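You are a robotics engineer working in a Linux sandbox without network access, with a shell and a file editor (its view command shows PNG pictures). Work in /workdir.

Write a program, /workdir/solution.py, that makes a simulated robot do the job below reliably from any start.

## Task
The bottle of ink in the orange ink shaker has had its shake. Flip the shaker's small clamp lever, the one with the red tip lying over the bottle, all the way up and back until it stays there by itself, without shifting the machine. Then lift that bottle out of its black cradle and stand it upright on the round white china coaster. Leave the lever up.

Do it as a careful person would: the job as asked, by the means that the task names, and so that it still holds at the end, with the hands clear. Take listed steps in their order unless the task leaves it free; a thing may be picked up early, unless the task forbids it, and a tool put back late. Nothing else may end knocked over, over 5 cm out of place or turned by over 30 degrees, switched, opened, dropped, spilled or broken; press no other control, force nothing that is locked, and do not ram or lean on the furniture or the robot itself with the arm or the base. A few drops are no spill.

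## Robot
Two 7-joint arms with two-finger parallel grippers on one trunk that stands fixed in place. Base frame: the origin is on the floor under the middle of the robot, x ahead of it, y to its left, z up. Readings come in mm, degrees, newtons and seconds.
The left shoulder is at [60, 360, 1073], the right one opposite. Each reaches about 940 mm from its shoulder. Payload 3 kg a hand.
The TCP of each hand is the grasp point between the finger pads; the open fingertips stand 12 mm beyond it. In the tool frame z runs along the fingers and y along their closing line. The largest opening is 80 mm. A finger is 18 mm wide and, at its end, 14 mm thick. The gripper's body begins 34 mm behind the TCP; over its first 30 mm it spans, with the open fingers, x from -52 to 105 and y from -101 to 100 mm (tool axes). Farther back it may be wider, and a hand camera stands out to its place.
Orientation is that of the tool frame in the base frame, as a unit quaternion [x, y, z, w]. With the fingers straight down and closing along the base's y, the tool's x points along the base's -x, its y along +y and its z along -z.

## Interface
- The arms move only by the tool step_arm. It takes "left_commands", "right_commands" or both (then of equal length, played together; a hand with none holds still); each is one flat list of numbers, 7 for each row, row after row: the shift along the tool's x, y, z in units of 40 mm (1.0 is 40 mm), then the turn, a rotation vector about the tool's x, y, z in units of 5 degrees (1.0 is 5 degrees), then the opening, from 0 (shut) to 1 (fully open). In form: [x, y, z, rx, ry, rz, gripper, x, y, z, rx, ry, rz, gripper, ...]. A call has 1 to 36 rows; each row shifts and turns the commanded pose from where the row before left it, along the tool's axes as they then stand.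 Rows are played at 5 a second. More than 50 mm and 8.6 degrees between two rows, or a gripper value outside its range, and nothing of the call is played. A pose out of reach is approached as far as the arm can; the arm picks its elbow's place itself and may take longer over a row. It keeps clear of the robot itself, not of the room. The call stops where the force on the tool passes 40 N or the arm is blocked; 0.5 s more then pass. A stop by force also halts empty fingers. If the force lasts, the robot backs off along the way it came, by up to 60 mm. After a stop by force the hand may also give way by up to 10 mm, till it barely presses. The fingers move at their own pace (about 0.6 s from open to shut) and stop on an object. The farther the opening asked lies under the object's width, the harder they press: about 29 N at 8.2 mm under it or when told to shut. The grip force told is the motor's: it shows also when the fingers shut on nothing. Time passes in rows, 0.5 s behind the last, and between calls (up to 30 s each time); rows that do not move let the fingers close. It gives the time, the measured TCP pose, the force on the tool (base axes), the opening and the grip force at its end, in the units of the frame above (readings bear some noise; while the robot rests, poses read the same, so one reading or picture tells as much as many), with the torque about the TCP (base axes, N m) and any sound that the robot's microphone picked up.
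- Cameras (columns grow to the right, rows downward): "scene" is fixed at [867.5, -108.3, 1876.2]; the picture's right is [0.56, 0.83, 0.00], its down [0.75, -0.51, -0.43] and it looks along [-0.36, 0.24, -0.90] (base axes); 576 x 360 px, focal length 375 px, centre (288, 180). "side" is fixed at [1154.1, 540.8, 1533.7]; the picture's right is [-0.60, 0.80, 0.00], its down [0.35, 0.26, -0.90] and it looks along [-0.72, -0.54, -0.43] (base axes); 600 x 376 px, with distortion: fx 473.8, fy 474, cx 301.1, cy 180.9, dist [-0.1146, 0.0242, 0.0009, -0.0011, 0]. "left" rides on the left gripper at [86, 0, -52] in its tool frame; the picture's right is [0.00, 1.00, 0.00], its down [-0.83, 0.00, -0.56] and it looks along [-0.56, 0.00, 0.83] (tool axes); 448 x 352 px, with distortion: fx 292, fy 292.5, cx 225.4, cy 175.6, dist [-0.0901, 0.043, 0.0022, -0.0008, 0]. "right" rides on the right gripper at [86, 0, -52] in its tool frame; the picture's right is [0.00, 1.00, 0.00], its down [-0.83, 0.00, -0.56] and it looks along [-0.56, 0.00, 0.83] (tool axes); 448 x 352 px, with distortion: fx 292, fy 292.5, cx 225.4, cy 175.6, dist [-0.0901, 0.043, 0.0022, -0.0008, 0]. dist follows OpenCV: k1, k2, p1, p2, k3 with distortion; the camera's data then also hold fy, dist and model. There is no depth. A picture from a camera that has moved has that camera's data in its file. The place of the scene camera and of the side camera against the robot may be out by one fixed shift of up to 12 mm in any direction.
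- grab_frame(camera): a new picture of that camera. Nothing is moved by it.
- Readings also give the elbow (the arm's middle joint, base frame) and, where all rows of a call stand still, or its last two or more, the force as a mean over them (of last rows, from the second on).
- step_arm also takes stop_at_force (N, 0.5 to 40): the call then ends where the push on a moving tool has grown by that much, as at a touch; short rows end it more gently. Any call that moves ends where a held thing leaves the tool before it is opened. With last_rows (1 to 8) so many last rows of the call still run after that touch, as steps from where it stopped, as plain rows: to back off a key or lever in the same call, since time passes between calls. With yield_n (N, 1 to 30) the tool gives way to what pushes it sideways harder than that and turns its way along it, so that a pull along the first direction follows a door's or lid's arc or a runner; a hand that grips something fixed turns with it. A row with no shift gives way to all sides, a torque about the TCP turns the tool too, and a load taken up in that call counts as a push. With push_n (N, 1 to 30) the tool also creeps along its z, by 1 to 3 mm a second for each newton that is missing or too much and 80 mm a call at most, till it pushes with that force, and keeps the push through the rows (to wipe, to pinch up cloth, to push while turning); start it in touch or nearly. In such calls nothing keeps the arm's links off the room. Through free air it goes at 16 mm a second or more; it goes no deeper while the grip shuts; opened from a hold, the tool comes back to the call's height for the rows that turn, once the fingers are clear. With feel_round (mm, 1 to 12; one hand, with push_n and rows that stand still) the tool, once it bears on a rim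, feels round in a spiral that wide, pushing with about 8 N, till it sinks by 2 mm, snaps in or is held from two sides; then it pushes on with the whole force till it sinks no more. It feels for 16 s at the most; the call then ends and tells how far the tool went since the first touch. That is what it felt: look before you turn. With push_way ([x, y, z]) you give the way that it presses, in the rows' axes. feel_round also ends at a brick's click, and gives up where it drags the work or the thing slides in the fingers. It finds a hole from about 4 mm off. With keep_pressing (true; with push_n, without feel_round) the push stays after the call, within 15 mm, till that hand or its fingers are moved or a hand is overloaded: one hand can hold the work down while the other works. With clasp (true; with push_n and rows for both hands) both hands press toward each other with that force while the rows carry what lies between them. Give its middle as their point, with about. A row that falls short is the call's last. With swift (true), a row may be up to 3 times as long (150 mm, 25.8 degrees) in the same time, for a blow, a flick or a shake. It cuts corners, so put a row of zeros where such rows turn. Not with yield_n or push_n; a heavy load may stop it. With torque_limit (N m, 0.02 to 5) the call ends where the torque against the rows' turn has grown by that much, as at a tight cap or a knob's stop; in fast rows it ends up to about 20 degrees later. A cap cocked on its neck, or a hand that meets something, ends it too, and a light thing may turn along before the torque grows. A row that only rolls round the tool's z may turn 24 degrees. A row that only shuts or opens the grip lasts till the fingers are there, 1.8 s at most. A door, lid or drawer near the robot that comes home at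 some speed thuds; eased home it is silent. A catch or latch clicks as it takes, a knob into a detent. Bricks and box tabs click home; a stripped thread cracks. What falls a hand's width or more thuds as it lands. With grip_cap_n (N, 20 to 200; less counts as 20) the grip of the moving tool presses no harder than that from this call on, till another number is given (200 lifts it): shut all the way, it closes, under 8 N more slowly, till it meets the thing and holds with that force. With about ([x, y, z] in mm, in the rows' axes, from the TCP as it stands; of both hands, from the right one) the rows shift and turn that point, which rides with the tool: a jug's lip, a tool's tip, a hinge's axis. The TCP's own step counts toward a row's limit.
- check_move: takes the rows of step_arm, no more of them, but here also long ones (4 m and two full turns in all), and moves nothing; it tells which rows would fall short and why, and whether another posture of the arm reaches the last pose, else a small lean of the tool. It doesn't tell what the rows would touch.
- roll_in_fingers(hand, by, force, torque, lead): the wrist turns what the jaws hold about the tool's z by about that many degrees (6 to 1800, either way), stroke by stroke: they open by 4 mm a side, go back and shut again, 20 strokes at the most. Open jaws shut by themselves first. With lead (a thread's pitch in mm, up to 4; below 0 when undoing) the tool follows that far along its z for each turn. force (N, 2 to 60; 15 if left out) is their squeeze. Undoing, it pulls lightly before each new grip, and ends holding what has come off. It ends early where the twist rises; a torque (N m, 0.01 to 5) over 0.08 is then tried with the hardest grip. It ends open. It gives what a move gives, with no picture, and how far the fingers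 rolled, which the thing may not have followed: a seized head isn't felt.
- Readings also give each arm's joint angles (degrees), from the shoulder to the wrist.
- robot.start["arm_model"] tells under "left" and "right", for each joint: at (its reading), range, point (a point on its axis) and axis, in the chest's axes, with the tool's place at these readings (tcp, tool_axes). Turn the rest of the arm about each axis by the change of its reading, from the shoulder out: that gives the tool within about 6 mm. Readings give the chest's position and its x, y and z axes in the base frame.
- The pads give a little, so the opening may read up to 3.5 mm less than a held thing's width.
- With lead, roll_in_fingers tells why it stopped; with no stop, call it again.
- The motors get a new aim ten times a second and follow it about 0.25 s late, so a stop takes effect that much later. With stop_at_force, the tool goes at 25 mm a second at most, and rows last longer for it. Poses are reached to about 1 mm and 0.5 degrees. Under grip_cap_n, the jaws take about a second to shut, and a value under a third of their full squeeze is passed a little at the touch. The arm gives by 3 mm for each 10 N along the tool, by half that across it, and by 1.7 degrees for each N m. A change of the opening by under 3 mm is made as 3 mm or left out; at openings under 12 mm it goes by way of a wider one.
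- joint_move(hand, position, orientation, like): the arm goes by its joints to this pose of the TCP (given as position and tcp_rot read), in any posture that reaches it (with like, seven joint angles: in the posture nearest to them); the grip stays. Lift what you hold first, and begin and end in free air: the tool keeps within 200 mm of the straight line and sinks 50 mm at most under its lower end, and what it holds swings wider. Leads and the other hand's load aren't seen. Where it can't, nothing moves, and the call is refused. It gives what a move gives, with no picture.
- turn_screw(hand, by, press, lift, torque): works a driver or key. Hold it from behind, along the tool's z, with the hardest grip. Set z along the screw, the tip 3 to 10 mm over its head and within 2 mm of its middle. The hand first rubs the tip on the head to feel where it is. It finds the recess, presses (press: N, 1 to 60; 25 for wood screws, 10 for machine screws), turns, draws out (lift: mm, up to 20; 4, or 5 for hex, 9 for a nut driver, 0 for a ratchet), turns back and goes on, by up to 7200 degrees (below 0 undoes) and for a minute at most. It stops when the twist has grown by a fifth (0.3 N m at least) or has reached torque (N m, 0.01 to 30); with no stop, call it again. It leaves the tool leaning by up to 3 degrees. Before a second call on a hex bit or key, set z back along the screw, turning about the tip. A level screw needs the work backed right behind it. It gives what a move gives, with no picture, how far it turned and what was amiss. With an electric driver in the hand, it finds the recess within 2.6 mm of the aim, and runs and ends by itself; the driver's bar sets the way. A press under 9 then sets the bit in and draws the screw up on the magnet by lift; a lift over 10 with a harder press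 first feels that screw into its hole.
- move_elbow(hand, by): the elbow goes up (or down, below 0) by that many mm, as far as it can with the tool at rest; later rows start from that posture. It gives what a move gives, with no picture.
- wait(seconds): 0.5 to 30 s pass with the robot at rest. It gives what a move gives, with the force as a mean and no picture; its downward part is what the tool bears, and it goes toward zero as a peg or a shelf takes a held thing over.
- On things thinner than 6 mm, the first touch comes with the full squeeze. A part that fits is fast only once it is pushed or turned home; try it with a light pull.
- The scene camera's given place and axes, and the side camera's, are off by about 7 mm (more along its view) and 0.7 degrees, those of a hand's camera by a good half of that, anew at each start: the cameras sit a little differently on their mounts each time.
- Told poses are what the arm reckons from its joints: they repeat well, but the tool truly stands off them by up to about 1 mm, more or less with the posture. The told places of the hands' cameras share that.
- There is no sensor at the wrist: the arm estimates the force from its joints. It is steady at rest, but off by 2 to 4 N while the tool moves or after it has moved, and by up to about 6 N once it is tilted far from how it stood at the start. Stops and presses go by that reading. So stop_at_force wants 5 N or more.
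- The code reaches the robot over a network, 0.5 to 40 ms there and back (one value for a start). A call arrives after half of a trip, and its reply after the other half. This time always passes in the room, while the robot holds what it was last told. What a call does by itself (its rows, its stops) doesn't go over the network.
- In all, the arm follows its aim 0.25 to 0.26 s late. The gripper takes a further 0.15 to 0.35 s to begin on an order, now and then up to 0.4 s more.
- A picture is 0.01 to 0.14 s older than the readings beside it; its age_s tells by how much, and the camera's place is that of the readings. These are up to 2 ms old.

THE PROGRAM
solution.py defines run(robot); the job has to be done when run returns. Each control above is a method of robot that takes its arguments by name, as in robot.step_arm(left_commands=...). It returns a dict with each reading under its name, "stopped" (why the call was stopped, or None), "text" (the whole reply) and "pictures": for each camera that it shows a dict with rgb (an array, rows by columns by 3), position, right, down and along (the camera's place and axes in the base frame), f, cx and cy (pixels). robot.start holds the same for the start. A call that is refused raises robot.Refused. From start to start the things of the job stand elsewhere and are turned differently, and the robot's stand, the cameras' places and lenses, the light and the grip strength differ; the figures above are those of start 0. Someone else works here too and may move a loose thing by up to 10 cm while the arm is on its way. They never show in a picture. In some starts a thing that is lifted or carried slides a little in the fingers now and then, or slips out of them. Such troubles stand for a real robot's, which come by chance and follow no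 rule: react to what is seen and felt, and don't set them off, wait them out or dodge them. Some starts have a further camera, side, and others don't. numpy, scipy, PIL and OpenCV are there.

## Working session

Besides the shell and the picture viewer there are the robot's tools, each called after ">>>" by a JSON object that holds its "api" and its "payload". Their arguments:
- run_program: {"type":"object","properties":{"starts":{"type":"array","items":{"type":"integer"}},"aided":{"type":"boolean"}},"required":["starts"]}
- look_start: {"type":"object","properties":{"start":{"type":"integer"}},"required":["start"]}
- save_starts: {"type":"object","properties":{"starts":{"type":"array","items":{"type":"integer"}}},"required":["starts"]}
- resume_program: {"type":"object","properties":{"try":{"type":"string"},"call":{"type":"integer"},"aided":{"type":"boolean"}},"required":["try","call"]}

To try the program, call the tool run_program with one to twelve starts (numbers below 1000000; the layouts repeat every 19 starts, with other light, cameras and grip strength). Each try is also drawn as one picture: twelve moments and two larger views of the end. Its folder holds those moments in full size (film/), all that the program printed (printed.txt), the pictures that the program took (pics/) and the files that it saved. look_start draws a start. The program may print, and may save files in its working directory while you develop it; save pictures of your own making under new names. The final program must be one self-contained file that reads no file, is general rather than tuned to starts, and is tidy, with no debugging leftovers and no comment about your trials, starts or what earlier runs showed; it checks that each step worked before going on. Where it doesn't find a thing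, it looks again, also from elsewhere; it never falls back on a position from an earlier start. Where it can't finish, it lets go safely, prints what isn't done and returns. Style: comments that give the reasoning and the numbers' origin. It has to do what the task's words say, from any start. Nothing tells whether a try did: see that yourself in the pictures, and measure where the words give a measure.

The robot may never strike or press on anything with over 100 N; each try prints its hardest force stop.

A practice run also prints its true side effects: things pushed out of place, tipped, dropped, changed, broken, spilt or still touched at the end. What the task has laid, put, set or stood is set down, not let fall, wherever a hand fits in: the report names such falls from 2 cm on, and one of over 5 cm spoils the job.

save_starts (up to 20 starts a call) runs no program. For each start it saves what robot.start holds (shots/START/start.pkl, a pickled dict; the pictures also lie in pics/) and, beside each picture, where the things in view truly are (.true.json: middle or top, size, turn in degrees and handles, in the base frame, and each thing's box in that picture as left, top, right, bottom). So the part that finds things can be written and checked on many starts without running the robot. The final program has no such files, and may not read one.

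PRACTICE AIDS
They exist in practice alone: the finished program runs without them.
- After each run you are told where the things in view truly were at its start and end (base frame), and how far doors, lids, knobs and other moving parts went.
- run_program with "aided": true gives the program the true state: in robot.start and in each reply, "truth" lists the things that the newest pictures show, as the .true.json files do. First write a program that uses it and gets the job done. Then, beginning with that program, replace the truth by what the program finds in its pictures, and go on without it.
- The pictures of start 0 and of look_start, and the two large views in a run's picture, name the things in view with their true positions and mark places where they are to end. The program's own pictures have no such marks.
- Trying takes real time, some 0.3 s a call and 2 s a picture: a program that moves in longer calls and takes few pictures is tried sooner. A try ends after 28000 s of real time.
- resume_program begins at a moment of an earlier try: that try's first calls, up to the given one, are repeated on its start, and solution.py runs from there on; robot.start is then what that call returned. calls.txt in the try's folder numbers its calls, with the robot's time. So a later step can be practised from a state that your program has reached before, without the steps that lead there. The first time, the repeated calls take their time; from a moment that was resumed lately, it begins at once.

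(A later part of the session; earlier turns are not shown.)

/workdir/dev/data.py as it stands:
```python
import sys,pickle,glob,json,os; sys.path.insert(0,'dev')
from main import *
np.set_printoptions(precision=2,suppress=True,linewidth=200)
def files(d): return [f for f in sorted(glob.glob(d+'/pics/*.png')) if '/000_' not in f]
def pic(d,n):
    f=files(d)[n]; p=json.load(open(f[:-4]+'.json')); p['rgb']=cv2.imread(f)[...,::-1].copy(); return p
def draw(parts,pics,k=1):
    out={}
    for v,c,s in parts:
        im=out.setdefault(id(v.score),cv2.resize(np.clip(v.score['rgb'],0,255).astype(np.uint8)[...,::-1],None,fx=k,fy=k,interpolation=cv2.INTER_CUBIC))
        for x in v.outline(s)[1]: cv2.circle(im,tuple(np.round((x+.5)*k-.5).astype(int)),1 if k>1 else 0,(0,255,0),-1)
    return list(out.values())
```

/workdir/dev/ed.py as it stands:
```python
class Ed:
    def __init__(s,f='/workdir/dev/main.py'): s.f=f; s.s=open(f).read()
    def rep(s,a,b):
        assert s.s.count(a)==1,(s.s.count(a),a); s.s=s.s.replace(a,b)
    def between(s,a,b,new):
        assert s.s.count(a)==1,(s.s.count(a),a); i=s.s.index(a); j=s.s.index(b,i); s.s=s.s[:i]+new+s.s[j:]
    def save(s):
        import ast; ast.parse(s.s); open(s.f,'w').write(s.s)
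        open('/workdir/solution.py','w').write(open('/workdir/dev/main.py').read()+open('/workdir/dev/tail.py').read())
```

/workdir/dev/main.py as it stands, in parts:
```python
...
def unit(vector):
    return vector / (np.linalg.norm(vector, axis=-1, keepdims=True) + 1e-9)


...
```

View /workdir/v/a.png

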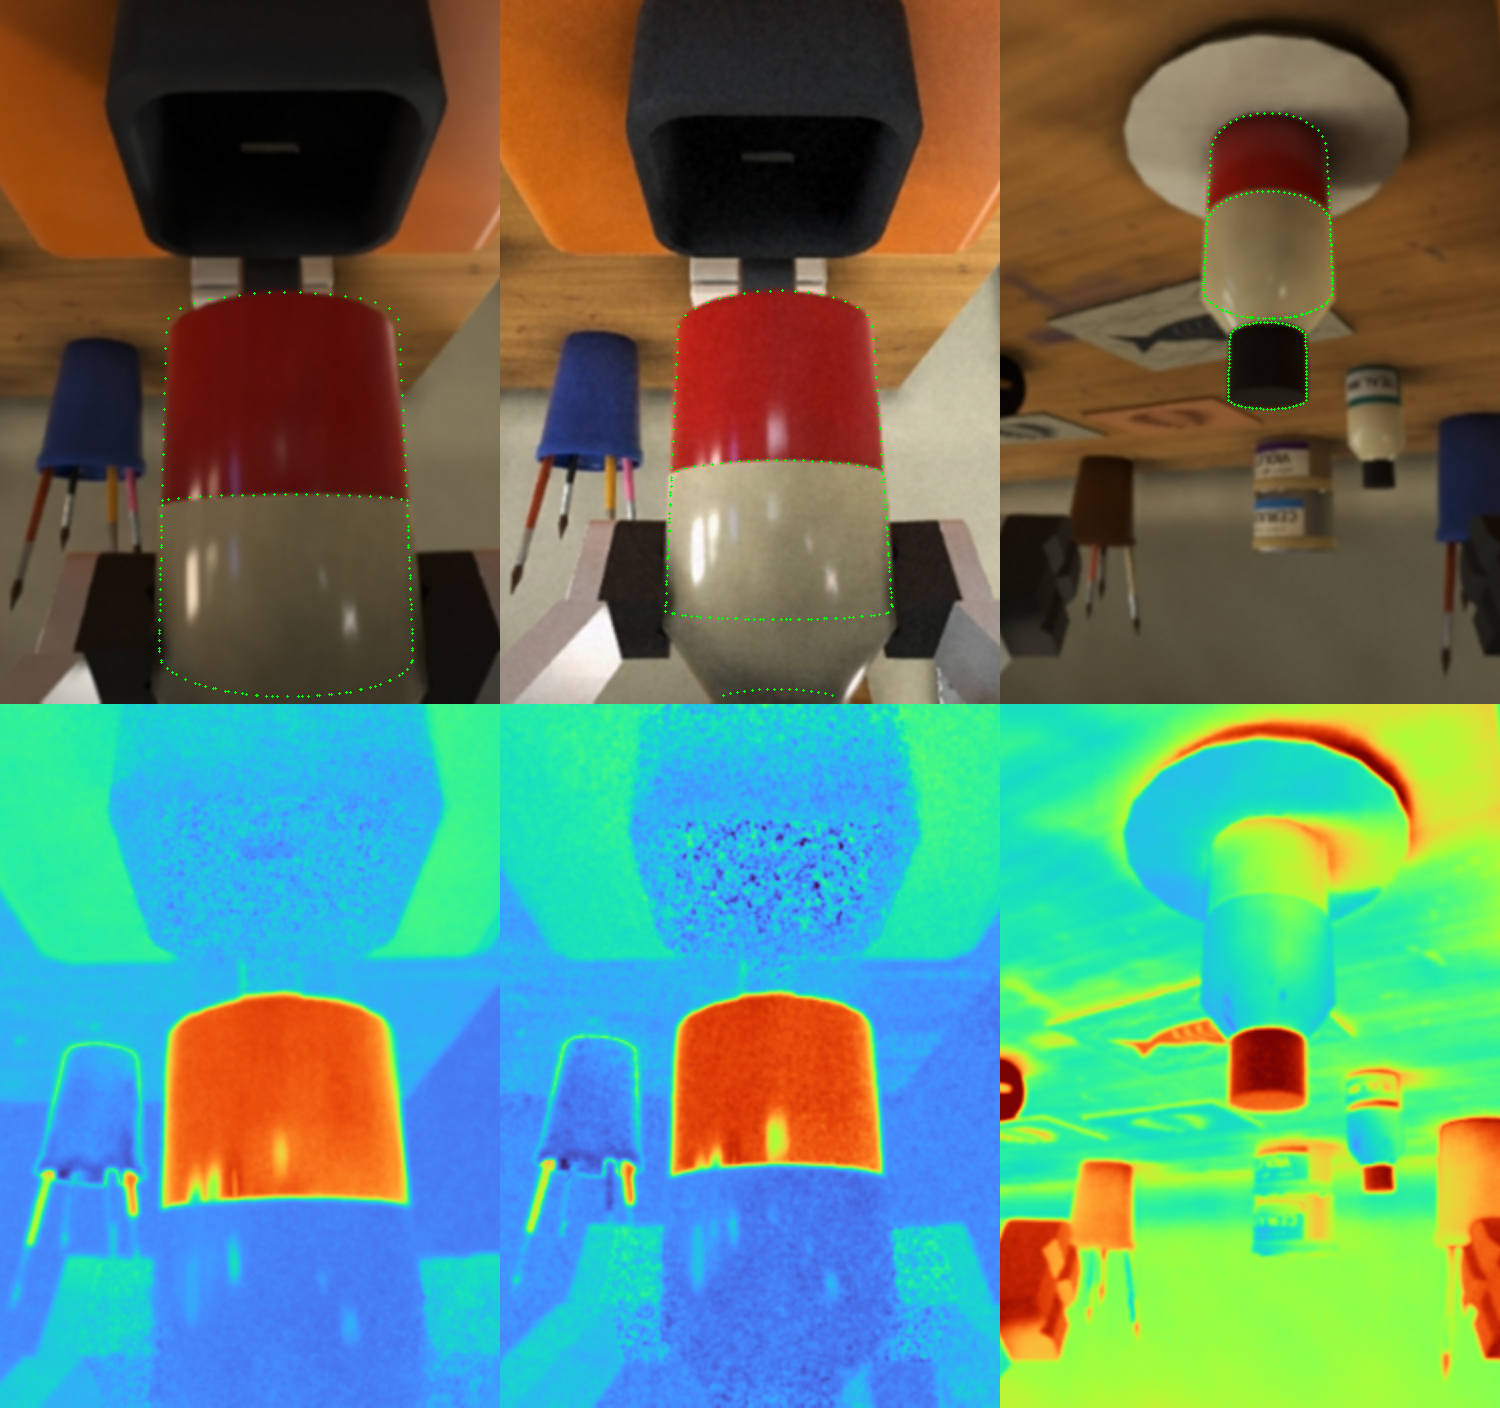

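```bash
cd /workdir; python3 - <<'E'
import sys; sys.path.insert(0,'dev')
from ed import Ed
e=Ed()
e.rep("side = unit(np.cross(axis, np.eye(3)[np.argmin(np.abs(axis))]))","side = unit(np.cross(axis, view.axes[1] + 2 * view.axes[2]))")
e.save()
E
python3 dev/t_fit.py
```

```text
008_start1 | held1 1 [0.5 0.1 0.1] t1 0.50 | held3 1 [-0.1 -0.2 -0.7] t0 0.47 | lev 100.6 | pre [0.5 0.4 0. ] [0.86] | end [-0.3  0.3  0.2] [0.95 0.53] co1.00 0.74 0.71 0.79
008_start2 | held1 1 [-0.8 -0.4  0. ] t0 0.50 | held3 1 [-0.3  0.3  0.2] t0 0.46 | lev 101.1 | pre [0. 0. 0.] [0.81] | end [-0.   0.4  0.6] [1.   0.47] co1.00 0.90 0.45 0.84
009_start10 | held1 1 [-0.2  0.5  0.9] t0 0.49 | held3 1 [-0.5  0.6  0.4] t0 0.47 | lev 100.4 | pre [ 0.4 -0.1  0. ] [0.81] | end [-0.3  0.3  0.5] [1.   0.47] co1.00 0.88 0.50 0.84
009_start11 | held1 1 [0.3 0.  0. ] t1 0.50 | held3 1 [0.1 0.  0.6] t0 0.50 | lev 100.4 | pre [0.2 0.2 0. ] [0.7] | end [-0.7 -0.2  0.3] [1.   0.49] co1.00 0.88 0.44 0.84
009_start13 | held1 1 [-1.1  0.   0.1] t0 0.58 | held3 1 [-0.4 -0.2  0. ] t1 0.59 | lev 99.8 | pre [ 0.6 -0.2  0.1] [0.91] | end [-0.7  0.6  0.4] [0.97 0.49] co1.00 0.95 0.50 0.84
009_start14 | held1 1 [-0.7 -0.5  0.5] t0 0.44 | held3 1 [-0.2  0.3 -0.2] t1 0.47 | lev 100.4 | pre [ 0.5 -0.1  0. ] [0.85] | end [-0.6 -0.   0.2] [0.85 0.47] co1.00 0.85 0.62 0.84
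009_start15 | held1 1 [-0.1 -0.2  1.4] t3 0.45 | held3 1 [ 0.5 -0.2  0.2] t0 0.47 | lev 100.6 | pre [ 0.  -0.2 -0. ] [0.85] | end [-0.1  0.4  0.3] [0.84 0.47] co1.00 0.91 0.50 0.84
009_start16 | held1 1 [-0.8  0.2  0.6] t0 0.50 | held3 1 [-0.6 -0.4  0.3] t0 0.50 | lev 100.2 | pre [-0.4 -0.2 -0. ] [0.9] | end [-0.9  0.6  0.7] [1.   0.47] co1.00 0.89 0.40 0.84
009_start17 | held1 1 [ 0.1 -0.   0.1] t0 0.50 | held3 1 [-0.3  0.  -0.1] t0 0.51 | lev 100.9 | pre [ 0.6 -0.1  0.1] [0.82] | end [-0.7  0.7  0.4] [1.   0.47] co1.00 0.85 0.61 0.84
009_start4 | held1 1 [ 0.1 -0.4  0.3] t1 0.45 | held3 1 [-0.5  0.5  0.4] t1 0.49 | lev 100.4 | pre [ 0.3 -0.   0. ] [0.88] | end [-0.7  0.6  0.8] [1.   0.47] co1.00 0.90 0.44 0.82
009_start5 | held1 1 [ 0.6 -0.3 -0.1] t1 0.49 | held3 1 [ 0.7  0.1 -0.3] t0 0.47 | lev 99.4 | pre [0.2 0.2 0. ] [0.72] | end [-0.4  0.3  0. ] [1.   0.47] co1.00 0.83 0.61 0.84
009_start7 | held1 1 [ 0.3 -0.2 -0.3] t0 0.50 | held3 1 [-0.3  0.6  0.3] t0 0.50 | lev 100.5 | pre [-0. -0.  0.] [0.9] | end [-0.4  0.8  0.8] [1.   0.47] co1.00 0.86 0.54 0.84
009_start9 | held1 1 [0.4 0.3 0.9] t3 0.47 | held3 1 [-0.1 -0.5 -0.2] t1 0.45 | lev 100.4 | pre [0.1 0.1 0. ] [0.82] | end [-0.7  0.1  0.3] [0.86 0.49] co1.00 0.88 0.47 0.84
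009_start6 | held1 1 [-1.7 -0.6 -0.5] t2 0.40 | lev 100.0 | pre [-0.3 -0.7 -0. ] [0.86]
```

```bash
cd /workdir && wc -l dev/main.py dev/tail.py && sed -n 1,330p dev/main.py
```

```text
  976 dev/main.py
   48 dev/tail.py
 1024 total
"""Flip the ink shaker's clamp lever up, then stand its bottle on the coaster.

One hand holds the machine down while the other pushes the lever along its arc.
Whichever hand has the room and the reach then carries the bottle. Things are
located by fitting the outlines of simple solids to colour edges in the pictures.

Lengths are in mm, angles in degrees. A hand's pose is (x, y, z, tilt, yaw, roll):
fingers down, swung forward by tilt, turned about the vertical by yaw, and rolled
about the tool's x. A bottle's pose is the pair (middle of its foot, axis).
"""
import copy
import itertools

import cv2
import numpy as np
from scipy.spatial.transform import Rotation

UP = np.array([0.0, 0.0, 1.0])


class Trouble(Exception):
    """A step that could not be done."""


# ---------------------------------------------------------------- geometry

def turn(axis, degrees):
    return Rotation.from_euler(axis, degrees, degrees=True)


def unit(vector):
    return vector / (np.linalg.norm(vector, axis=-1, keepdims=True) + 1e-9)


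def attitude(pose):
    """The tool frame of a pose (or of each of many) as a rotation."""
    tilt, yaw, roll = np.asarray(pose, float)[..., 3:].T
    return turn('ZYX', np.stack([yaw, 180 - tilt, roll], axis=-1))


def pose_with(tool_point, place, tilt, yaw, roll=0.0):
    """The pose that brings a point of the tool frame to a place."""
    pose = np.r_[place, tilt, yaw, roll].astype(float)
    pose[:3] -= attitude(pose).apply(tool_point)
    return pose


def shifted(pose, shift):
    return pose + np.r_[shift, 0, 0, 0]


def backed(pose, distance):
    """The pose drawn back along its fingers."""
    return shifted(pose, attitude(pose).apply([0, 0, -distance]))


def at_height(pose, z):
    return shifted(pose, (0, 0, z - pose[2]))


def steps(path, mm, degrees):
    """Poses along a path, its first included, no farther apart than given."""
    poses = [path[0]]
    for a, b in zip(path, path[1:]):
        n = max(np.linalg.norm((b - a)[:3]) / mm, np.abs(b - a)[3:].sum() / degrees, 1)
        poses.extend(np.linspace(a, b, int(np.ceil(n)) + 1)[1:])
    return np.array(poses)


def drum(radius, heights):
    """Corner points of an upright cylinder."""
    a = np.linspace(0, 2 * np.pi, 32, endpoint=False)
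    return np.vstack([np.c_[radius * np.cos(a), radius * np.sin(a), np.full(32, z)] for z in heights])


def block(xs, ys, zs, rounding):
    """Corner points of a box whose upright edges are rounded."""
    ring = drum(rounding, [0])[1::2, :2]
    ring += np.sign(ring) * (np.array([np.ptp(xs), np.ptp(ys)]) / 2 - rounding) + (np.mean(xs), np.mean(ys))
    return np.vstack([np.c_[ring, np.full(len(ring), z)] for z in zs])


def lattice(*spans):
    """Points that fill a box, at most 15 mm apart."""
    return np.array(list(itertools.product(*(np.linspace(a, b, int((b - a) / 15) + 2) for a, b in spans))))


# The things' shapes, measured in calibrated pictures. The machine's frame has its
# origin on the bench under the bottle, and x toward the lever's hinge.
CASE_TOP, SEAT, RIM, COASTER_TOP = 85, 93, 122, 8
CASE = np.vstack([block((-99, 99), (-84, 84), (9, 78), 9), block((-93, 93), (-78, 78), (3, 84), 3)])
CRADLE = block((-27.4, 27.4), (-27.4, 27.4), (90, RIM), 7.5)
HINGE = np.array([40.0, 0.0, 183.0])
TIP = block((-100, -71), (-13.6, 13.6), (-5.3, 5.5), 1.5)  # from the hinge, lever level
LEVER_DOWN, LEVER_UP = 2.5, 100  # on the cap, and at its back stop
COASTER = np.vstack([drum(38.3, [0]), drum(45.1, [COASTER_TOP])])
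BOTTLE_RADIUS, BAND_TOP = 18.8, 28
BODY = drum(BOTTLE_RADIUS, (0, 50))  # the straight wall, red up to BAND_TOP
CHEST = drum(BOTTLE_RADIUS, (BAND_TOP, 50))
CAP = drum(10.7, (64, 82))

# What a hand has to stay out of, as (lowest corner, highest corner) in the machine's frame.
OBSTACLES = np.array([
    [(-2000, -2000, -500), (2000, 2000, 0)],  # bench
    [(-100, -85, 0), (100, 85, CASE_TOP)],  # case
    [(-122, 15, 15), (-100, 65, 70)],  # power switch
    [(-28, -28, CASE_TOP), (28, 28, RIM)],  # cradle
    [(33, -15, CASE_TOP), (65, 15, 285)],  # post and raised lever
])
# The gripper's body in the tool frame: a wide flat bar, the camera and plug at its middle, the wrist.
HAND = np.vstack([lattice((-32, 32), (-101, 101), (-110, -34)), lattice((-52, 105), (-30, 30), (-75, -34)),
                  drum(55, range(-260, -100, 30))])
OPEN = 70  # leaves 16 mm on each side of the bottle
FINGERS = np.vstack([lattice((-9, 9), span, (-34, 12)) for span in ((-50, -18), (18, 50))])


# ---------------------------------------------------------------- vision

MOUNT_SPREAD = np.array([3.5, 3.5, 5, 0.3, 0.3, 0.3])  # how far a hand camera sits off its told place


class View:
    """A picture, its camera, and a score image for each colour that is looked for."""

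    def __init__(self, picture):
        self.place = np.array(picture['position'], float)
        self.axes = np.array([picture['right'], picture['down'], picture['along']], float)
        self.focal = np.array([picture['f'], picture.get('fy', picture['f'])], float)
        self.centre = np.array([picture['cx'], picture['cy']], float)
        self.dist = np.array(picture.get('dist', np.zeros(5)), float)
        self.size = np.array(picture['rgb'].shape[1::-1])
        rgb = cv2.GaussianBlur(picture['rgb'].astype(np.float32), (0, 0), 0.7)
        r, g, b = cv2.split(rgb)
        # Ratios and logarithms make an edge's step the same in dim and in bright light.
        level = np.maximum(r, b) + 15
        red = np.minimum(r - 2 * g + b, 1.3 * (r - g)) / level  # red 0.75, case and wood under 0.3
        self.score = {
            'rgb': rgb,
            'red': red,
            'cream': -red,  # the bottle's body against its red band
            'orange': 2 * np.minimum(r - g, 2.5 * (g - b)) / level,  # case 1.0, wood 0.7
            'grey': (b - r) / level,  # the black cradle 0, the case around it -0.8
            'white': 0.7 * np.log(b + 10),  # china stands 0.8 over wood
            'dark': -0.5 * np.log(level),
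        }

    def remounted(self, mount):
        """The view with its camera shifted and turned in its own axes."""
        view = copy.copy(self)
        view.place = self.place + mount[:3] @ self.axes
        view.axes = Rotation.from_rotvec(mount[3:], degrees=True).as_matrix() @ self.axes
        return view

    def flatten(self, points):
        """Undistorted picture coordinates of points, and their depths."""
        local = (points - self.place) @ self.axes.T
        depth = np.maximum(local[..., 2:], 1.0)
        return local[..., :2] / depth, depth[..., 0]

    def project(self, points):
        flat, _ = self.flatten(points)
        x, y = flat[..., 0], flat[..., 1]
        k1, k2, p1, p2, k3 = self.dist
        rr = np.minimum(x * x + y * y, 2.0)  # the lens model holds no farther out
        gain = 1 + rr * (k1 + rr * (k2 + rr * k3))
        return np.stack([x * gain + 2 * p1 * x * y + p2 * (rr + 2 * x * x),
                         y * gain + 2 * p2 * x * y + p1 * (rr + 2 * y * y)], axis=-1) * self.focal + self.centre

    def ray(self, pixel):
        flat = cv2.undistortPoints(((pixel - self.centre) / self.focal).reshape(1, 1, 2), np.eye(3), self.dist)
        return unit(np.r_[flat.ravel(), 1] @ self.axes)

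    def scale(self, place):
        """Pixels to the mm at a place."""
        return self.focal[0] / np.linalg.norm(place - self.place)

    def shows(self, pixels):
        return np.all((pixels > 3) & (pixels < self.size - 4), axis=-1)

    def sample(self, colour, pixels):
        """The score at a two-dimensional array of pixels."""
        pixels = pixels.astype(np.float32)
        return cv2.remap(self.score[colour], pixels[..., 0], pixels[..., 1], cv2.INTER_LINEAR,
                         borderMode=cv2.BORDER_REPLICATE)

    def red_rays(self):
        """Rays through the middles of the red patches."""
        _, _, stats, middles = cv2.connectedComponentsWithStats((self.score['red'] > 0.5).astype(np.uint8))
        return [self.ray(middle) for middle, area in zip(middles[1:], stats[1:, 4]) if area >= 15]

    def outline(self, solid, count=80):
        """Samples of a convex solid's outline: mixes of its corners, pixels and outward normals."""
        flat, depth = self.flatten(solid)
        i = cv2.convexHull(flat.astype(np.float32), returnPoints=False).ravel()
        j = np.roll(i, -1)
        lengths = np.linalg.norm(flat[j] - flat[i], axis=1) + 1e-9
        ends = np.cumsum(lengths)
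        along = (np.arange(count) + 0.5) / count * ends[-1]
        side = np.searchsorted(ends, along)
        i, j, share = i[side], j[side], (ends[side] - along) / lengths[side]
        mix = np.zeros((count, len(solid)))
        mix[np.arange(count), i] += share / depth[i]
        mix[np.arange(count), j] += (1 - share) / depth[j]
        mix /= mix.sum(axis=1, keepdims=True)
        pixels = self.project(mix @ solid)
        normals = unit(flat[j] - flat[i])[:, ::-1] * (1, -1)
        seen = self.shows(pixels) & (mix @ depth > 20)
        return mix[seen], pixels[seen], normals[seen]

    def profiles(self, colour, pixels, normals, offsets):
        """The score across an outline, from inside to outside."""
        if not len(pixels):
            return np.zeros((0, len(offsets)))
        return self.sample(colour, pixels[:, None] + np.array(offsets)[:, None] * normals[:, None])

    def edges(self, colour, solid, reach):
        """Where, within reach pixels of a solid's outline, its colour falls off most steeply."""
        mix, pixels, normals = self.outline(solid)
        offsets = np.arange(-reach - 2, reach + 2.1, 0.5)
        lines = self.profiles(colour, pixels, normals, offsets)
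        fall = lines[:, :-6] - lines[:, 6:]  # over three pixels, as some cameras are soft
        k = np.argmax(fall, axis=1)
        good = (fall.max(axis=1) > 0.12) & (k > 0) & (k < fall.shape[1] - 1)  # grain stays under 0.1
        count, mix, normals = len(pixels), mix[good], normals[good]
        pixels = pixels[good] + offsets[k[good] + 3, None] * normals
        # Blur shifts a score's edge toward the darker side; the halfway point of the colours stays put.
        for _ in range(2 if len(pixels) else 0):
            colours = self.profiles('rgb', pixels, normals, np.linspace(-3, 3, 13))
            colours -= colours[:, -1:]
            inside = np.sum(colours * colours[:, :1], axis=2) / (np.sum(colours[:, :1] ** 2, axis=2) + 1e-6)
            pixels = pixels + (np.clip(inside, 0, 1).mean(axis=1, keepdims=True) - 0.5) * 6.5 * normals
        return mix, pixels, normals, count


def fit(parts, guess, spread, reach=12, start=None):
    """Adjust parameters till the solids' outlines lie on the pictures' edges.

    parts(parameters) lists (view, colour, solid); guess and spread say what is known
    beforehand. Gives the parameters and, for each part, the share of its outline that is
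    confirmed. Hidden stretches find no edge, or stray ones, which the weights ignore.
    """
    spread = np.array(spread, float)
    now = np.array(guess if start is None else start, float)

    def misses(parameters):
        return [np.sum((view.project(mix @ solid) - pixels) * normals, axis=1)
                for (view, _, solid), (mix, pixels, normals, _) in zip(parts(parameters), found)]

    for radius in np.geomspace(reach, 2, 7).round():
        found = [view.edges(colour, solid, radius) for view, colour, solid in parts(now)]
        for _ in range(2):
            miss = np.concatenate(misses(now))
            slope = np.array([np.concatenate(misses(now + d)) - miss for d in np.diag(spread / 100)]).T * 100
            # Neighbouring samples share their errors, so each counts as if 3 pixels uncertain.
            weight = 1 / 9 / (1 + (2.5 * miss / radius) ** 2)
            now = now - spread * np.linalg.solve(slope.T @ (weight[:, None] * slope) + np.eye(len(now)),
                                                 slope.T @ (weight * miss) + (now - guess) / spread)
    # An edge confirms a sample if it lies within a pixel plus the 0.8 mm that the shapes are good to.
    slack = [1 + 0.8 * view.scale(solid.mean(axis=0)) for view, _, solid in parts(now)]
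    return now, np.array([np.sum(np.abs(miss) < limit) / max(edges[3], 40)
                          for miss, limit, edges in zip(misses(now), slack, found)])


def machine_parts(views, state):
    """Case, cradle and lever tip for a state (x, y, z, yaw, cradle's slide, lever's angle)."""
    slide = np.array([0, state[4], 0])
    solids = [('orange', CASE), ('grey', CRADLE + slide), ('red', turn('y', state[5]).apply(TIP) + HINGE + slide)]
    frame = turn('z', state[3]).as_matrix()
    return [(view, colour, solid @ frame.T + state[:3]) for view in views for colour, solid in solids]


def crossings(views):
    """Places where two cameras agree on something red."""
    places = []
    for (a, rays_a), (b, rays_b) in itertools.combinations([(view, view.red_rays()) for view in views], 2):
        for u, v in itertools.product(rays_a, rays_b):
            s, t = np.linalg.lstsq(np.c_[u, -v], b.place - a.place, rcond=None)[0]
            p, q = a.place + s * u, b.place + t * v
            # Two cameras that are off by 7 mm and 0.7 degrees each may miss by 35 mm.
            if u @ v < 0.99 and 100 < min(s, t) and max(s, t) < 2000 and np.linalg.norm(p - q) < 35:
                places.append((p + q) / 2)
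    return places


def spot_machine(views):
    """The machine's rough state: a red tip with the orange case rightly under it. None if unseen."""
    def contrast(state):
        total = 0
        for view, colour, solid in machine_parts(views, state)[::3]:
            margin = 12 * view.scale(state[:3])
            lines = view.profiles(colour, *view.outline(solid)[1:], (-margin, margin))
            total += np.sum((lines[:, 0] > 0.6) * np.clip(lines[:, 0] - lines[:, 1], -0.3, 0.3))
        return total

    tip = HINGE + turn('y', LEVER_DOWN).apply(TIP.mean(axis=0))
    states = [np.r_[place - turn('z', yaw).apply(tip), yaw, 0, LEVER_DOWN]
              for place in crossings(views) for yaw in range(-180, 180, 10)]
    if not states:
        return None

    def parts(p):
        return machine_parts([view.remounted(mount) for view, mount in zip(views, p[6:].reshape(-1, 6))], p[:6])

    spread = np.r_[20, 20, 20, 10, 1, 1, np.tile(1.5 * MOUNT_SPREAD, len(views))]
    found, shares = fit(parts, np.r_[max(states, key=contrast), np.zeros(6 * len(views))], spread)
    case, _, tip = shares.reshape(-1, 3).T
    return found[:6] if np.sum((case > 0.35) & (tip > 0.35)) >= 2 else None


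def fit_coaster(view, place):
    """The coaster near a place on the bench, and the share of its rim that the view confirms."""
    reach = np.clip(15 * view.scale(place), 4, 30)
    found, shares = fit(lambda p: [(view, 'white', COASTER + p)], place, (15, 15, 0.5), reach)
    return found, shares[0]


def spot_coaster(view, bench):
    """The place on the bench that looks most like a white disc of the coaster's size."""
    grid = np.stack(np.meshgrid(np.arange(200, 1200, 4.0), np.arange(-900, 900, 4.0), bench + COASTER_TOP), -1)[:, :, 0]
    pixels = view.project(grid)
    plan = np.where(view.shows(pixels), view.sample('white', pixels), np.nan)
    votes = np.zeros(plan.shape)
    for way in drum(1, [0])[:, 1::-1]:
        middle, inside, outside = (np.roll(plan, np.round(-way * r / 4).astype(int), (0, 1)) for r in (12, 37, 53))
        votes += np.nan_to_num(np.clip(np.minimum(middle, inside) - outside, 0, 0.6))
    return grid.reshape(-1, 3)[np.argmax(cv2.GaussianBlur(votes, (0, 0), 1))] - COASTER_TOP * UP


def bottle_likeness(view, feet, axes):
    """How well bottles at these poses would explain a view's colours, from 0 to 1."""
```

```bash
cd /workdir && sed -n 330,660p dev/main.py
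```

```text
    """How well bottles at these poses would explain a view's colours, from 0 to 1."""
    side = unit(np.cross(axes, feet - view.place))
    front = np.cross(axes, side)

    def look(colour, heights, ring):
        pixels = view.project(np.stack([feet + h * axes + s * side + f * front for h in heights for s, f in ring], 1))
        return np.where(view.shows(pixels), view.sample(colour, pixels), np.nan)

    def share(hits, values):
        return (hits.sum(axis=1) + 0.5) / (np.isfinite(values).sum(axis=1) + 1)

    skin = BOTTLE_RADIUS * np.array([(-0.75, 0.66), (0, 1), (0.75, 0.66)])
    band, body = look('red', (4, 13, 22), skin), look('red', (31, 45), skin)
    beside = np.c_[look('red', (6, 20), [(-24, 0), (24, 0)]), look('red', [-5], skin)]
    cap = look('dark', (70, 78), 0.5 * skin) - look('dark', (35, 45), skin)
    return (share(band > 0.45, band) * share(body < 0.45, body) * share(beside < 0.45, beside)
            * share(cap > 0.3, cap) * np.isfinite(band).mean(axis=1))


def bottle_parts(view, foot, axis):
    """The cap, the red band, and where the pale body hides the band's far edge, that body."""
    side = unit(np.cross(axis, view.axes[1] + 2 * view.axes[2]))
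    frame = np.array([side, np.cross(axis, side), axis])
    return [(view, colour, solid @ frame + foot) for colour, solid in (('dark', CAP), ('red', BODY), ('cream', CHEST))]


def fit_bottle(views, bottle, shift, swing, pivot=30, parts=3):
    """The bottle near a pose, and the confirmed shares of its cap and its band.

    The pose may be off by shift (mm), and by swing (degrees) about the point pivot mm over the foot.
    """
    foot, axis = bottle

    def posed(p):
        swung = Rotation.from_rotvec(p[3:], degrees=True).apply(axis)
        return foot + p[:3] + pivot * (axis - swung), swung

    found, shares = fit(lambda p: [part for view in views for part in bottle_parts(view, *posed(p))[:parts]],
                        np.zeros(6), np.r_[shift, swing], np.clip(6 * views[-1].scale(foot), 4, 16))
    return posed(found), shares.reshape(len(views), -1).mean(axis=0)[:2]


# ---------------------------------------------------------------- arms

class Arm:
    """One arm. The robot's rows build on the last commanded pose, which is kept here as aim."""

    def __init__(self, robot, name):
        self.robot, self.name = robot, name
        self.side = 1 if name == 'left' else -1
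        self.shoulder = np.array([60, 360 * self.side, 1073])
        self.mount = np.zeros(6)
        self.aim = np.zeros(6)
        self.read(robot.start)
        self.aim, self.gap = self.pose, self.opening
        self.pressing = False
        self.load = None  # a held bottle's pose in the tool frame

    def read(self, reply):
        yaw, pitch, roll = (Rotation.from_quat(reply[f'{self.name}_tcp_rot']) * turn('y', 180)).as_euler('ZYX', True)
        yaw = self.aim[4] + (yaw - self.aim[4] + 180) % 360 - 180
        self.pose = np.r_[reply[f'{self.name}_position'], -pitch, yaw, -roll]
        self.force = np.array(reply.get(f'{self.name}_mean force', reply[f'{self.name}_force']), float)
        self.opening = reply[f'{self.name}_opening']

    def rows(self, poses):
        frames = attitude(poses)
        shifts = frames[:-1].inv().apply(np.diff(poses[:, :3], axis=0)) / 40
        turns = (frames[:-1].inv() * frames[1:]).as_rotvec(degrees=True) / 5
        rows = np.c_[shifts, turns, np.full(len(shifts), np.clip(self.gap / 80, 0, 1))]
        return {f'{self.name}_commands': rows.ravel().tolist()}

    def reaches(self, path):
        reply = self.robot.check_move(**self.rows(steps([self.aim, *path], 400, 40)))
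        return f'{self.name} hand would fall short' not in reply

    def move(self, path, mm=25, still=1, **options):
        """Follow a path in rows of mm. Gives True if a touch that was asked for ended it."""
        poses = steps([self.aim, *path, *[path[-1]] * still], mm, 6)
        for first in range(0, len(poses) - 1, 36):
            part = poses[first:first + 37]
            reply = self.robot.step_arm(**self.rows(part), **options)
            self.aim = part[-1]
            self.read(reply)
            short = 'out of reach' in reply['text']
            if reply['stopped'] or short:
                self.aim = self.pose
                if short:
                    raise Trouble(f'the {self.name} hand cannot reach')
                if 'left the tool' in reply['stopped']:
                    return False
                if 'as was asked' in reply['stopped']:
                    return True
                raise Trouble(f'the {self.name} hand was {reply["stopped"]}')
        return False

    def grip(self, gap):
        self.gap = gap
        self.move([self.aim], still=0)

    def press(self, force):
        """Press straight down and keep on; tell whether the force is there."""
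        way = attitude(self.aim).inv().apply(-UP).tolist()
        reply = self.robot.step_arm(**self.rows(np.array([self.aim] * 7)),
                                    push_n=force, push_way=way, keep_pressing=True)
        self.read(reply)
        self.aim, self.pressing = self.pose, True
        if reply['stopped'] or self.force[2] < 0.7 * force:
            self.release()
        return self.pressing

    def release(self):
        """End a press. The commanded pose lies some 20 mm under the tool, so go well up and take it anew."""
        if self.pressing:
            self.move([shifted(self.aim, 55 * UP)], mm=15, still=2)
            self.aim, self.pressing = self.pose, False

    def look(self):
        return View(self.robot.grab_frame(camera=self.name)['pictures'][self.name]).remounted(self.mount)

    def bearing(self, place):
        x, y = (place - self.shoulder)[:2]
        return np.degrees(np.arctan2(y, x))

    def to_tool(self, bottle):
        frame = attitude(self.pose).inv()
        return frame.apply(bottle[0] - self.pose[:3]), frame.apply(bottle[1])

    def carried(self):
        frame = attitude(self.pose)
        return self.pose[:3] + frame.apply(self.load[0]), frame.apply(self.load[1])


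def camera_aim(distance):
    """The point of the tool frame that the hand's camera sees at that distance, just clear of the fingers."""
    return np.array([86, 0, -52]) + distance * unit(np.array([-0.45, 0, 0.89]))


# ---------------------------------------------------------------- the job

GRIP_HEIGHT = 48  # TCP over the foot: the fingers just clear the cradle's rim, the palm the cap
LEAN = 35  # tilt of a hand on the upright bottle: less nears the raised lever, more the bench
CARRY_HEIGHT = RIM + 10 + 83  # the foot clears the cradle even if the bottle slips down to its cap
STAND_OFF = 110  # from this far behind a grasp the camera sees the whole bottle


class Job:
    def __init__(self, robot):
        self.robot = robot
        self.hand, self.other = Arm(robot, 'left'), Arm(robot, 'right')  # the leading arm, and the other
        self.fixed = {name: np.zeros(6) for name in robot.start['pictures'] if name not in ('left', 'right')}
        self.machine = None  # as in machine_parts
        self.coaster = None  # middle of its underside
        self.source = None  # the hand's pose where the held bottle was taken

    # ---- getting about

    def at(self, point):
        return self.machine[:3] + turn('z', self.machine[3]).apply(point)

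    def beside_machine(self, tool_point, point, tilt, yaw, roll=0):
        """A pose in the machine's frame, written for a leading left hand and mirrored for a right one."""
        side = self.hand.side
        mirror = np.array([1, side, 1])
        return pose_with(mirror * tool_point, self.at(mirror * point + (0, self.machine[4], 0)),
                         tilt, self.machine[3] + side * yaw, side * roll)

    def clearance(self, path, shape=HAND):
        """The least distance from a shape that rides on the tool along a path to the bench and machine."""
        poses = steps(path, 20, 8)
        points = np.einsum('nij,kj->nki', attitude(poses).as_matrix(), shape) + poses[:, None, :3]
        points = turn('z', -self.machine[3]).apply(points.reshape(-1, 3) - self.machine[:3])
        return min(np.linalg.norm(np.maximum(np.maximum(low - points, points - high), 0), axis=1).min()
                   for low, high in OBSTACLES)

    def route(self, start, goal):
        """A way over the bottle and the cradle, and over the raised lever too if that is in the way."""
        if self.machine is None or np.linalg.norm((goal - start)[:3]) < 30 and np.abs(goal - start)[3:].max() < 20:
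            return [goal]
        shape = np.vstack([HAND, FINGERS])
        needed = min(self.clearance([start], shape), self.clearance([goal], shape), 20) - 2
        for height in self.machine[2] + np.array([225, 340]):
            path = [at_height(start, max(start[2], height)), at_height(goal, max(goal[2], height)), goal]
            if self.clearance([start, *path], shape) >= needed:
                break
        return path

    def travel(self, arm, goal):
        """Go to a pose if the arm can; tell whether it did."""
        if np.allclose(goal, arm.aim, atol=0.5):
            return True
        path = self.route(arm.aim, goal)
        if not arm.reaches(path):
            return False
        arm.move(path)
        return True

    def park(self, arm):
        """High on the arm's own side, clear of the other arm, with the bench in view."""
        if not self.travel(arm, np.array([430, 400 * arm.side, 1280, 0, -30 * arm.side, 0.0])):
            raise Trouble(f'the {arm.name} hand cannot get clear')

    def lead_with(self, arm):
        if arm is not self.hand:
            self.hand, self.other = self.other, self.hand
        self.park(self.other)

    def looks(self, roam=True):
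        """Fresh views, one by one: from every camera as it stands, then from elsewhere with the free hands."""
        yield self.hand.look()
        yield self.other.look()
        for name, mount in self.fixed.items():
            yield View(self.robot.grab_frame(camera=name)['pictures'][name]).remounted(mount)
        for arm in (self.hand, self.other):
            if roam and arm.load is None and not arm.pressing:
                for x, y, yaw in ((450, 300, 0), (520, 80, -10), (620, 250, -45), (520, 520, 20)):
                    if self.travel(arm, np.array([x, y * arm.side, 1330, 0, yaw * arm.side, 0.0])):
                        yield arm.look()
                self.park(arm)

    # ---- the machine

    def find_machine(self):
        """Find the machine, and calibrate every camera on it."""
        pictures = self.robot.start['pictures']
        views = [View(picture) for picture in pictures.values()]
        more = self.looks()
        while (state := spot_machine(views[-5:])) is None:
            views.append(next(more, None))
            if views[-1] is None:
                raise Trouble('the ink shaker is nowhere to be seen')
        self.machine = state
        self.lead_with(self.hand if self.hand.side * state[1] >= 0 else self.other)

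        # An error in the camera's mount turns with the hand and the machine doesn't, so
        # views in unlike attitudes tell the two apart.
        self.survey(self.hand, (15, 15, 15, 3, 2, 1.5), [
            lambda: self.machine_view(380, 0, 0),
            lambda: self.machine_view(250, 20, -60),
            lambda: self.machine_view(250, 30, 25),
            self.lever_view])
        self.survey(self.other, np.full(6, 0.1), [
            lambda: self.machine_view(380, 10, 35),
            lambda: self.machine_view(300, 35, 70)])
        for name in self.fixed:
            view = View(pictures[name])
            self.fixed[name], _ = fit(lambda mount: machine_parts([view.remounted(mount)], self.machine),
                                      np.zeros(6), 2.5 * MOUNT_SPREAD)

    def machine_view(self, distance, tilt, yaw):
        return self.beside_machine(camera_aim(distance), (-10, 0, 120), tilt, yaw)

    def lever_view(self):
        """In front of the lowered lever, in the attitude that pushes it."""
        return self.beside_machine((0, 0, 0), (-100, 25, 205), 48, 0, 28)

    def survey(self, arm, spread, viewpoints):
        """Fit the machine's state and the arm's camera mount together, adding one view at a time."""
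        views, guess, arm.mount = [], np.r_[self.machine, np.zeros(6)], np.zeros(6)
        found = guess
        for viewpoint in viewpoints:
            if self.travel(arm, viewpoint()):
                views.append(arm.look())
                found, shares = fit(lambda p: machine_parts([view.remounted(p[6:]) for view in views], p[:6]),
                                    guess, np.r_[spread, MOUNT_SPREAD], 20, found)
                self.machine = found[:6]
        if len(views) < 2 or shares.reshape(-1, 3).mean(axis=1).min() < 0.4:
            raise Trouble('the close views do not agree on where the ink shaker is')
        arm.mount = found[6:]

    def measure_lever(self):
        """The lever's angle as the leading hand sees it now; None if it doesn't show."""
        view = self.hand.look()

        def tip(angle):
            return machine_parts([view], np.r_[self.machine[:5], angle])[2:]

        def contrast(angle):
            _, colour, solid = tip(angle)[0]
            return np.sum(view.profiles(colour, *view.outline(solid)[1:], (-5, 5)) @ (1, -1))

        def parts(p):
            return machine_parts([view], np.r_[self.machine[:4], p])[2:]

        (_, angle), shares = fit(parts, (self.machine[4], max(range(0, 108, 2), key=contrast)), (4, 4))
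        return angle if shares[0] > 0.5 else None

    def recheck_machine(self):
        """Follow any shift of the machine in the leading hand's view; give how far it went."""
        view = self.hand.look()
        state, shares = fit(lambda p: machine_parts([view], p), self.machine, (5, 5, 0.3, 2, 2, 0.5), 20)
        if shares[1] < 0.4:
            raise Trouble('the ink shaker is not where it was')
        shift = np.linalg.norm((state - self.machine)[:2])
        self.machine = state
        return shift

    # ---- the lever

    def hold_down(self):
        """Press on the case's front with the other hand: a stiff lever would tip the light machine back."""
        arm = self.other

        def finger(y, z):  # the lower edge of the shut fingertips, the hand lying off to its own side
            return self.beside_machine((9, 0, 12), (-62, -48 - y, CASE_TOP + z), 57, 90)

        arm.gap = 0
        if not self.travel(arm, finger(60, 50)):
            raise Trouble('no hand can reach to hold the machine')
        for force in (28, 22):  # as hard as stays under the robot's stop at 40 N
            arm.move([finger(0, 10)], mm=15)
            if not arm.move([finger(0, -10)], mm=2, still=0, stop_at_force=10):
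                raise Trouble('the holding hand did not meet the case')
            if arm.press(force):
                return
        raise Trouble('the holding hand could not press on the case')

    def under_tip(self, angle):
        """The shut fingers' upper corner under the red tip; the roll keeps the two arms apart."""
        return self.beside_machine((-8, 7, 12), HINGE + turn('y', angle).apply([-88, 0, -6]), 48, 0, 28)

    def push_lever(self, least):
        """Push along the arc to the angle least, and on till the back stop is felt. Gives the last angle."""
        arm, pushes, angle = self.hand, [], -10
        entry = self.beside_machine((-8, 7, 12), HINGE + (-122, 10, -21), 48, 0, 28)
        if not arm.reaches([entry, *map(self.under_tip, range(angle, 111, 10))]):
            raise Trouble('the lever is out of reach')
        arm.gap = 0
        arm.move([entry, self.under_tip(angle)], mm=8)
        for goal in [*(least - np.array([22, 12, 6, 3])), *np.arange(least, 114, 1.25)]:
            arc = np.linspace(angle, goal, int((goal - angle) / 3) + 2)[1:]
```

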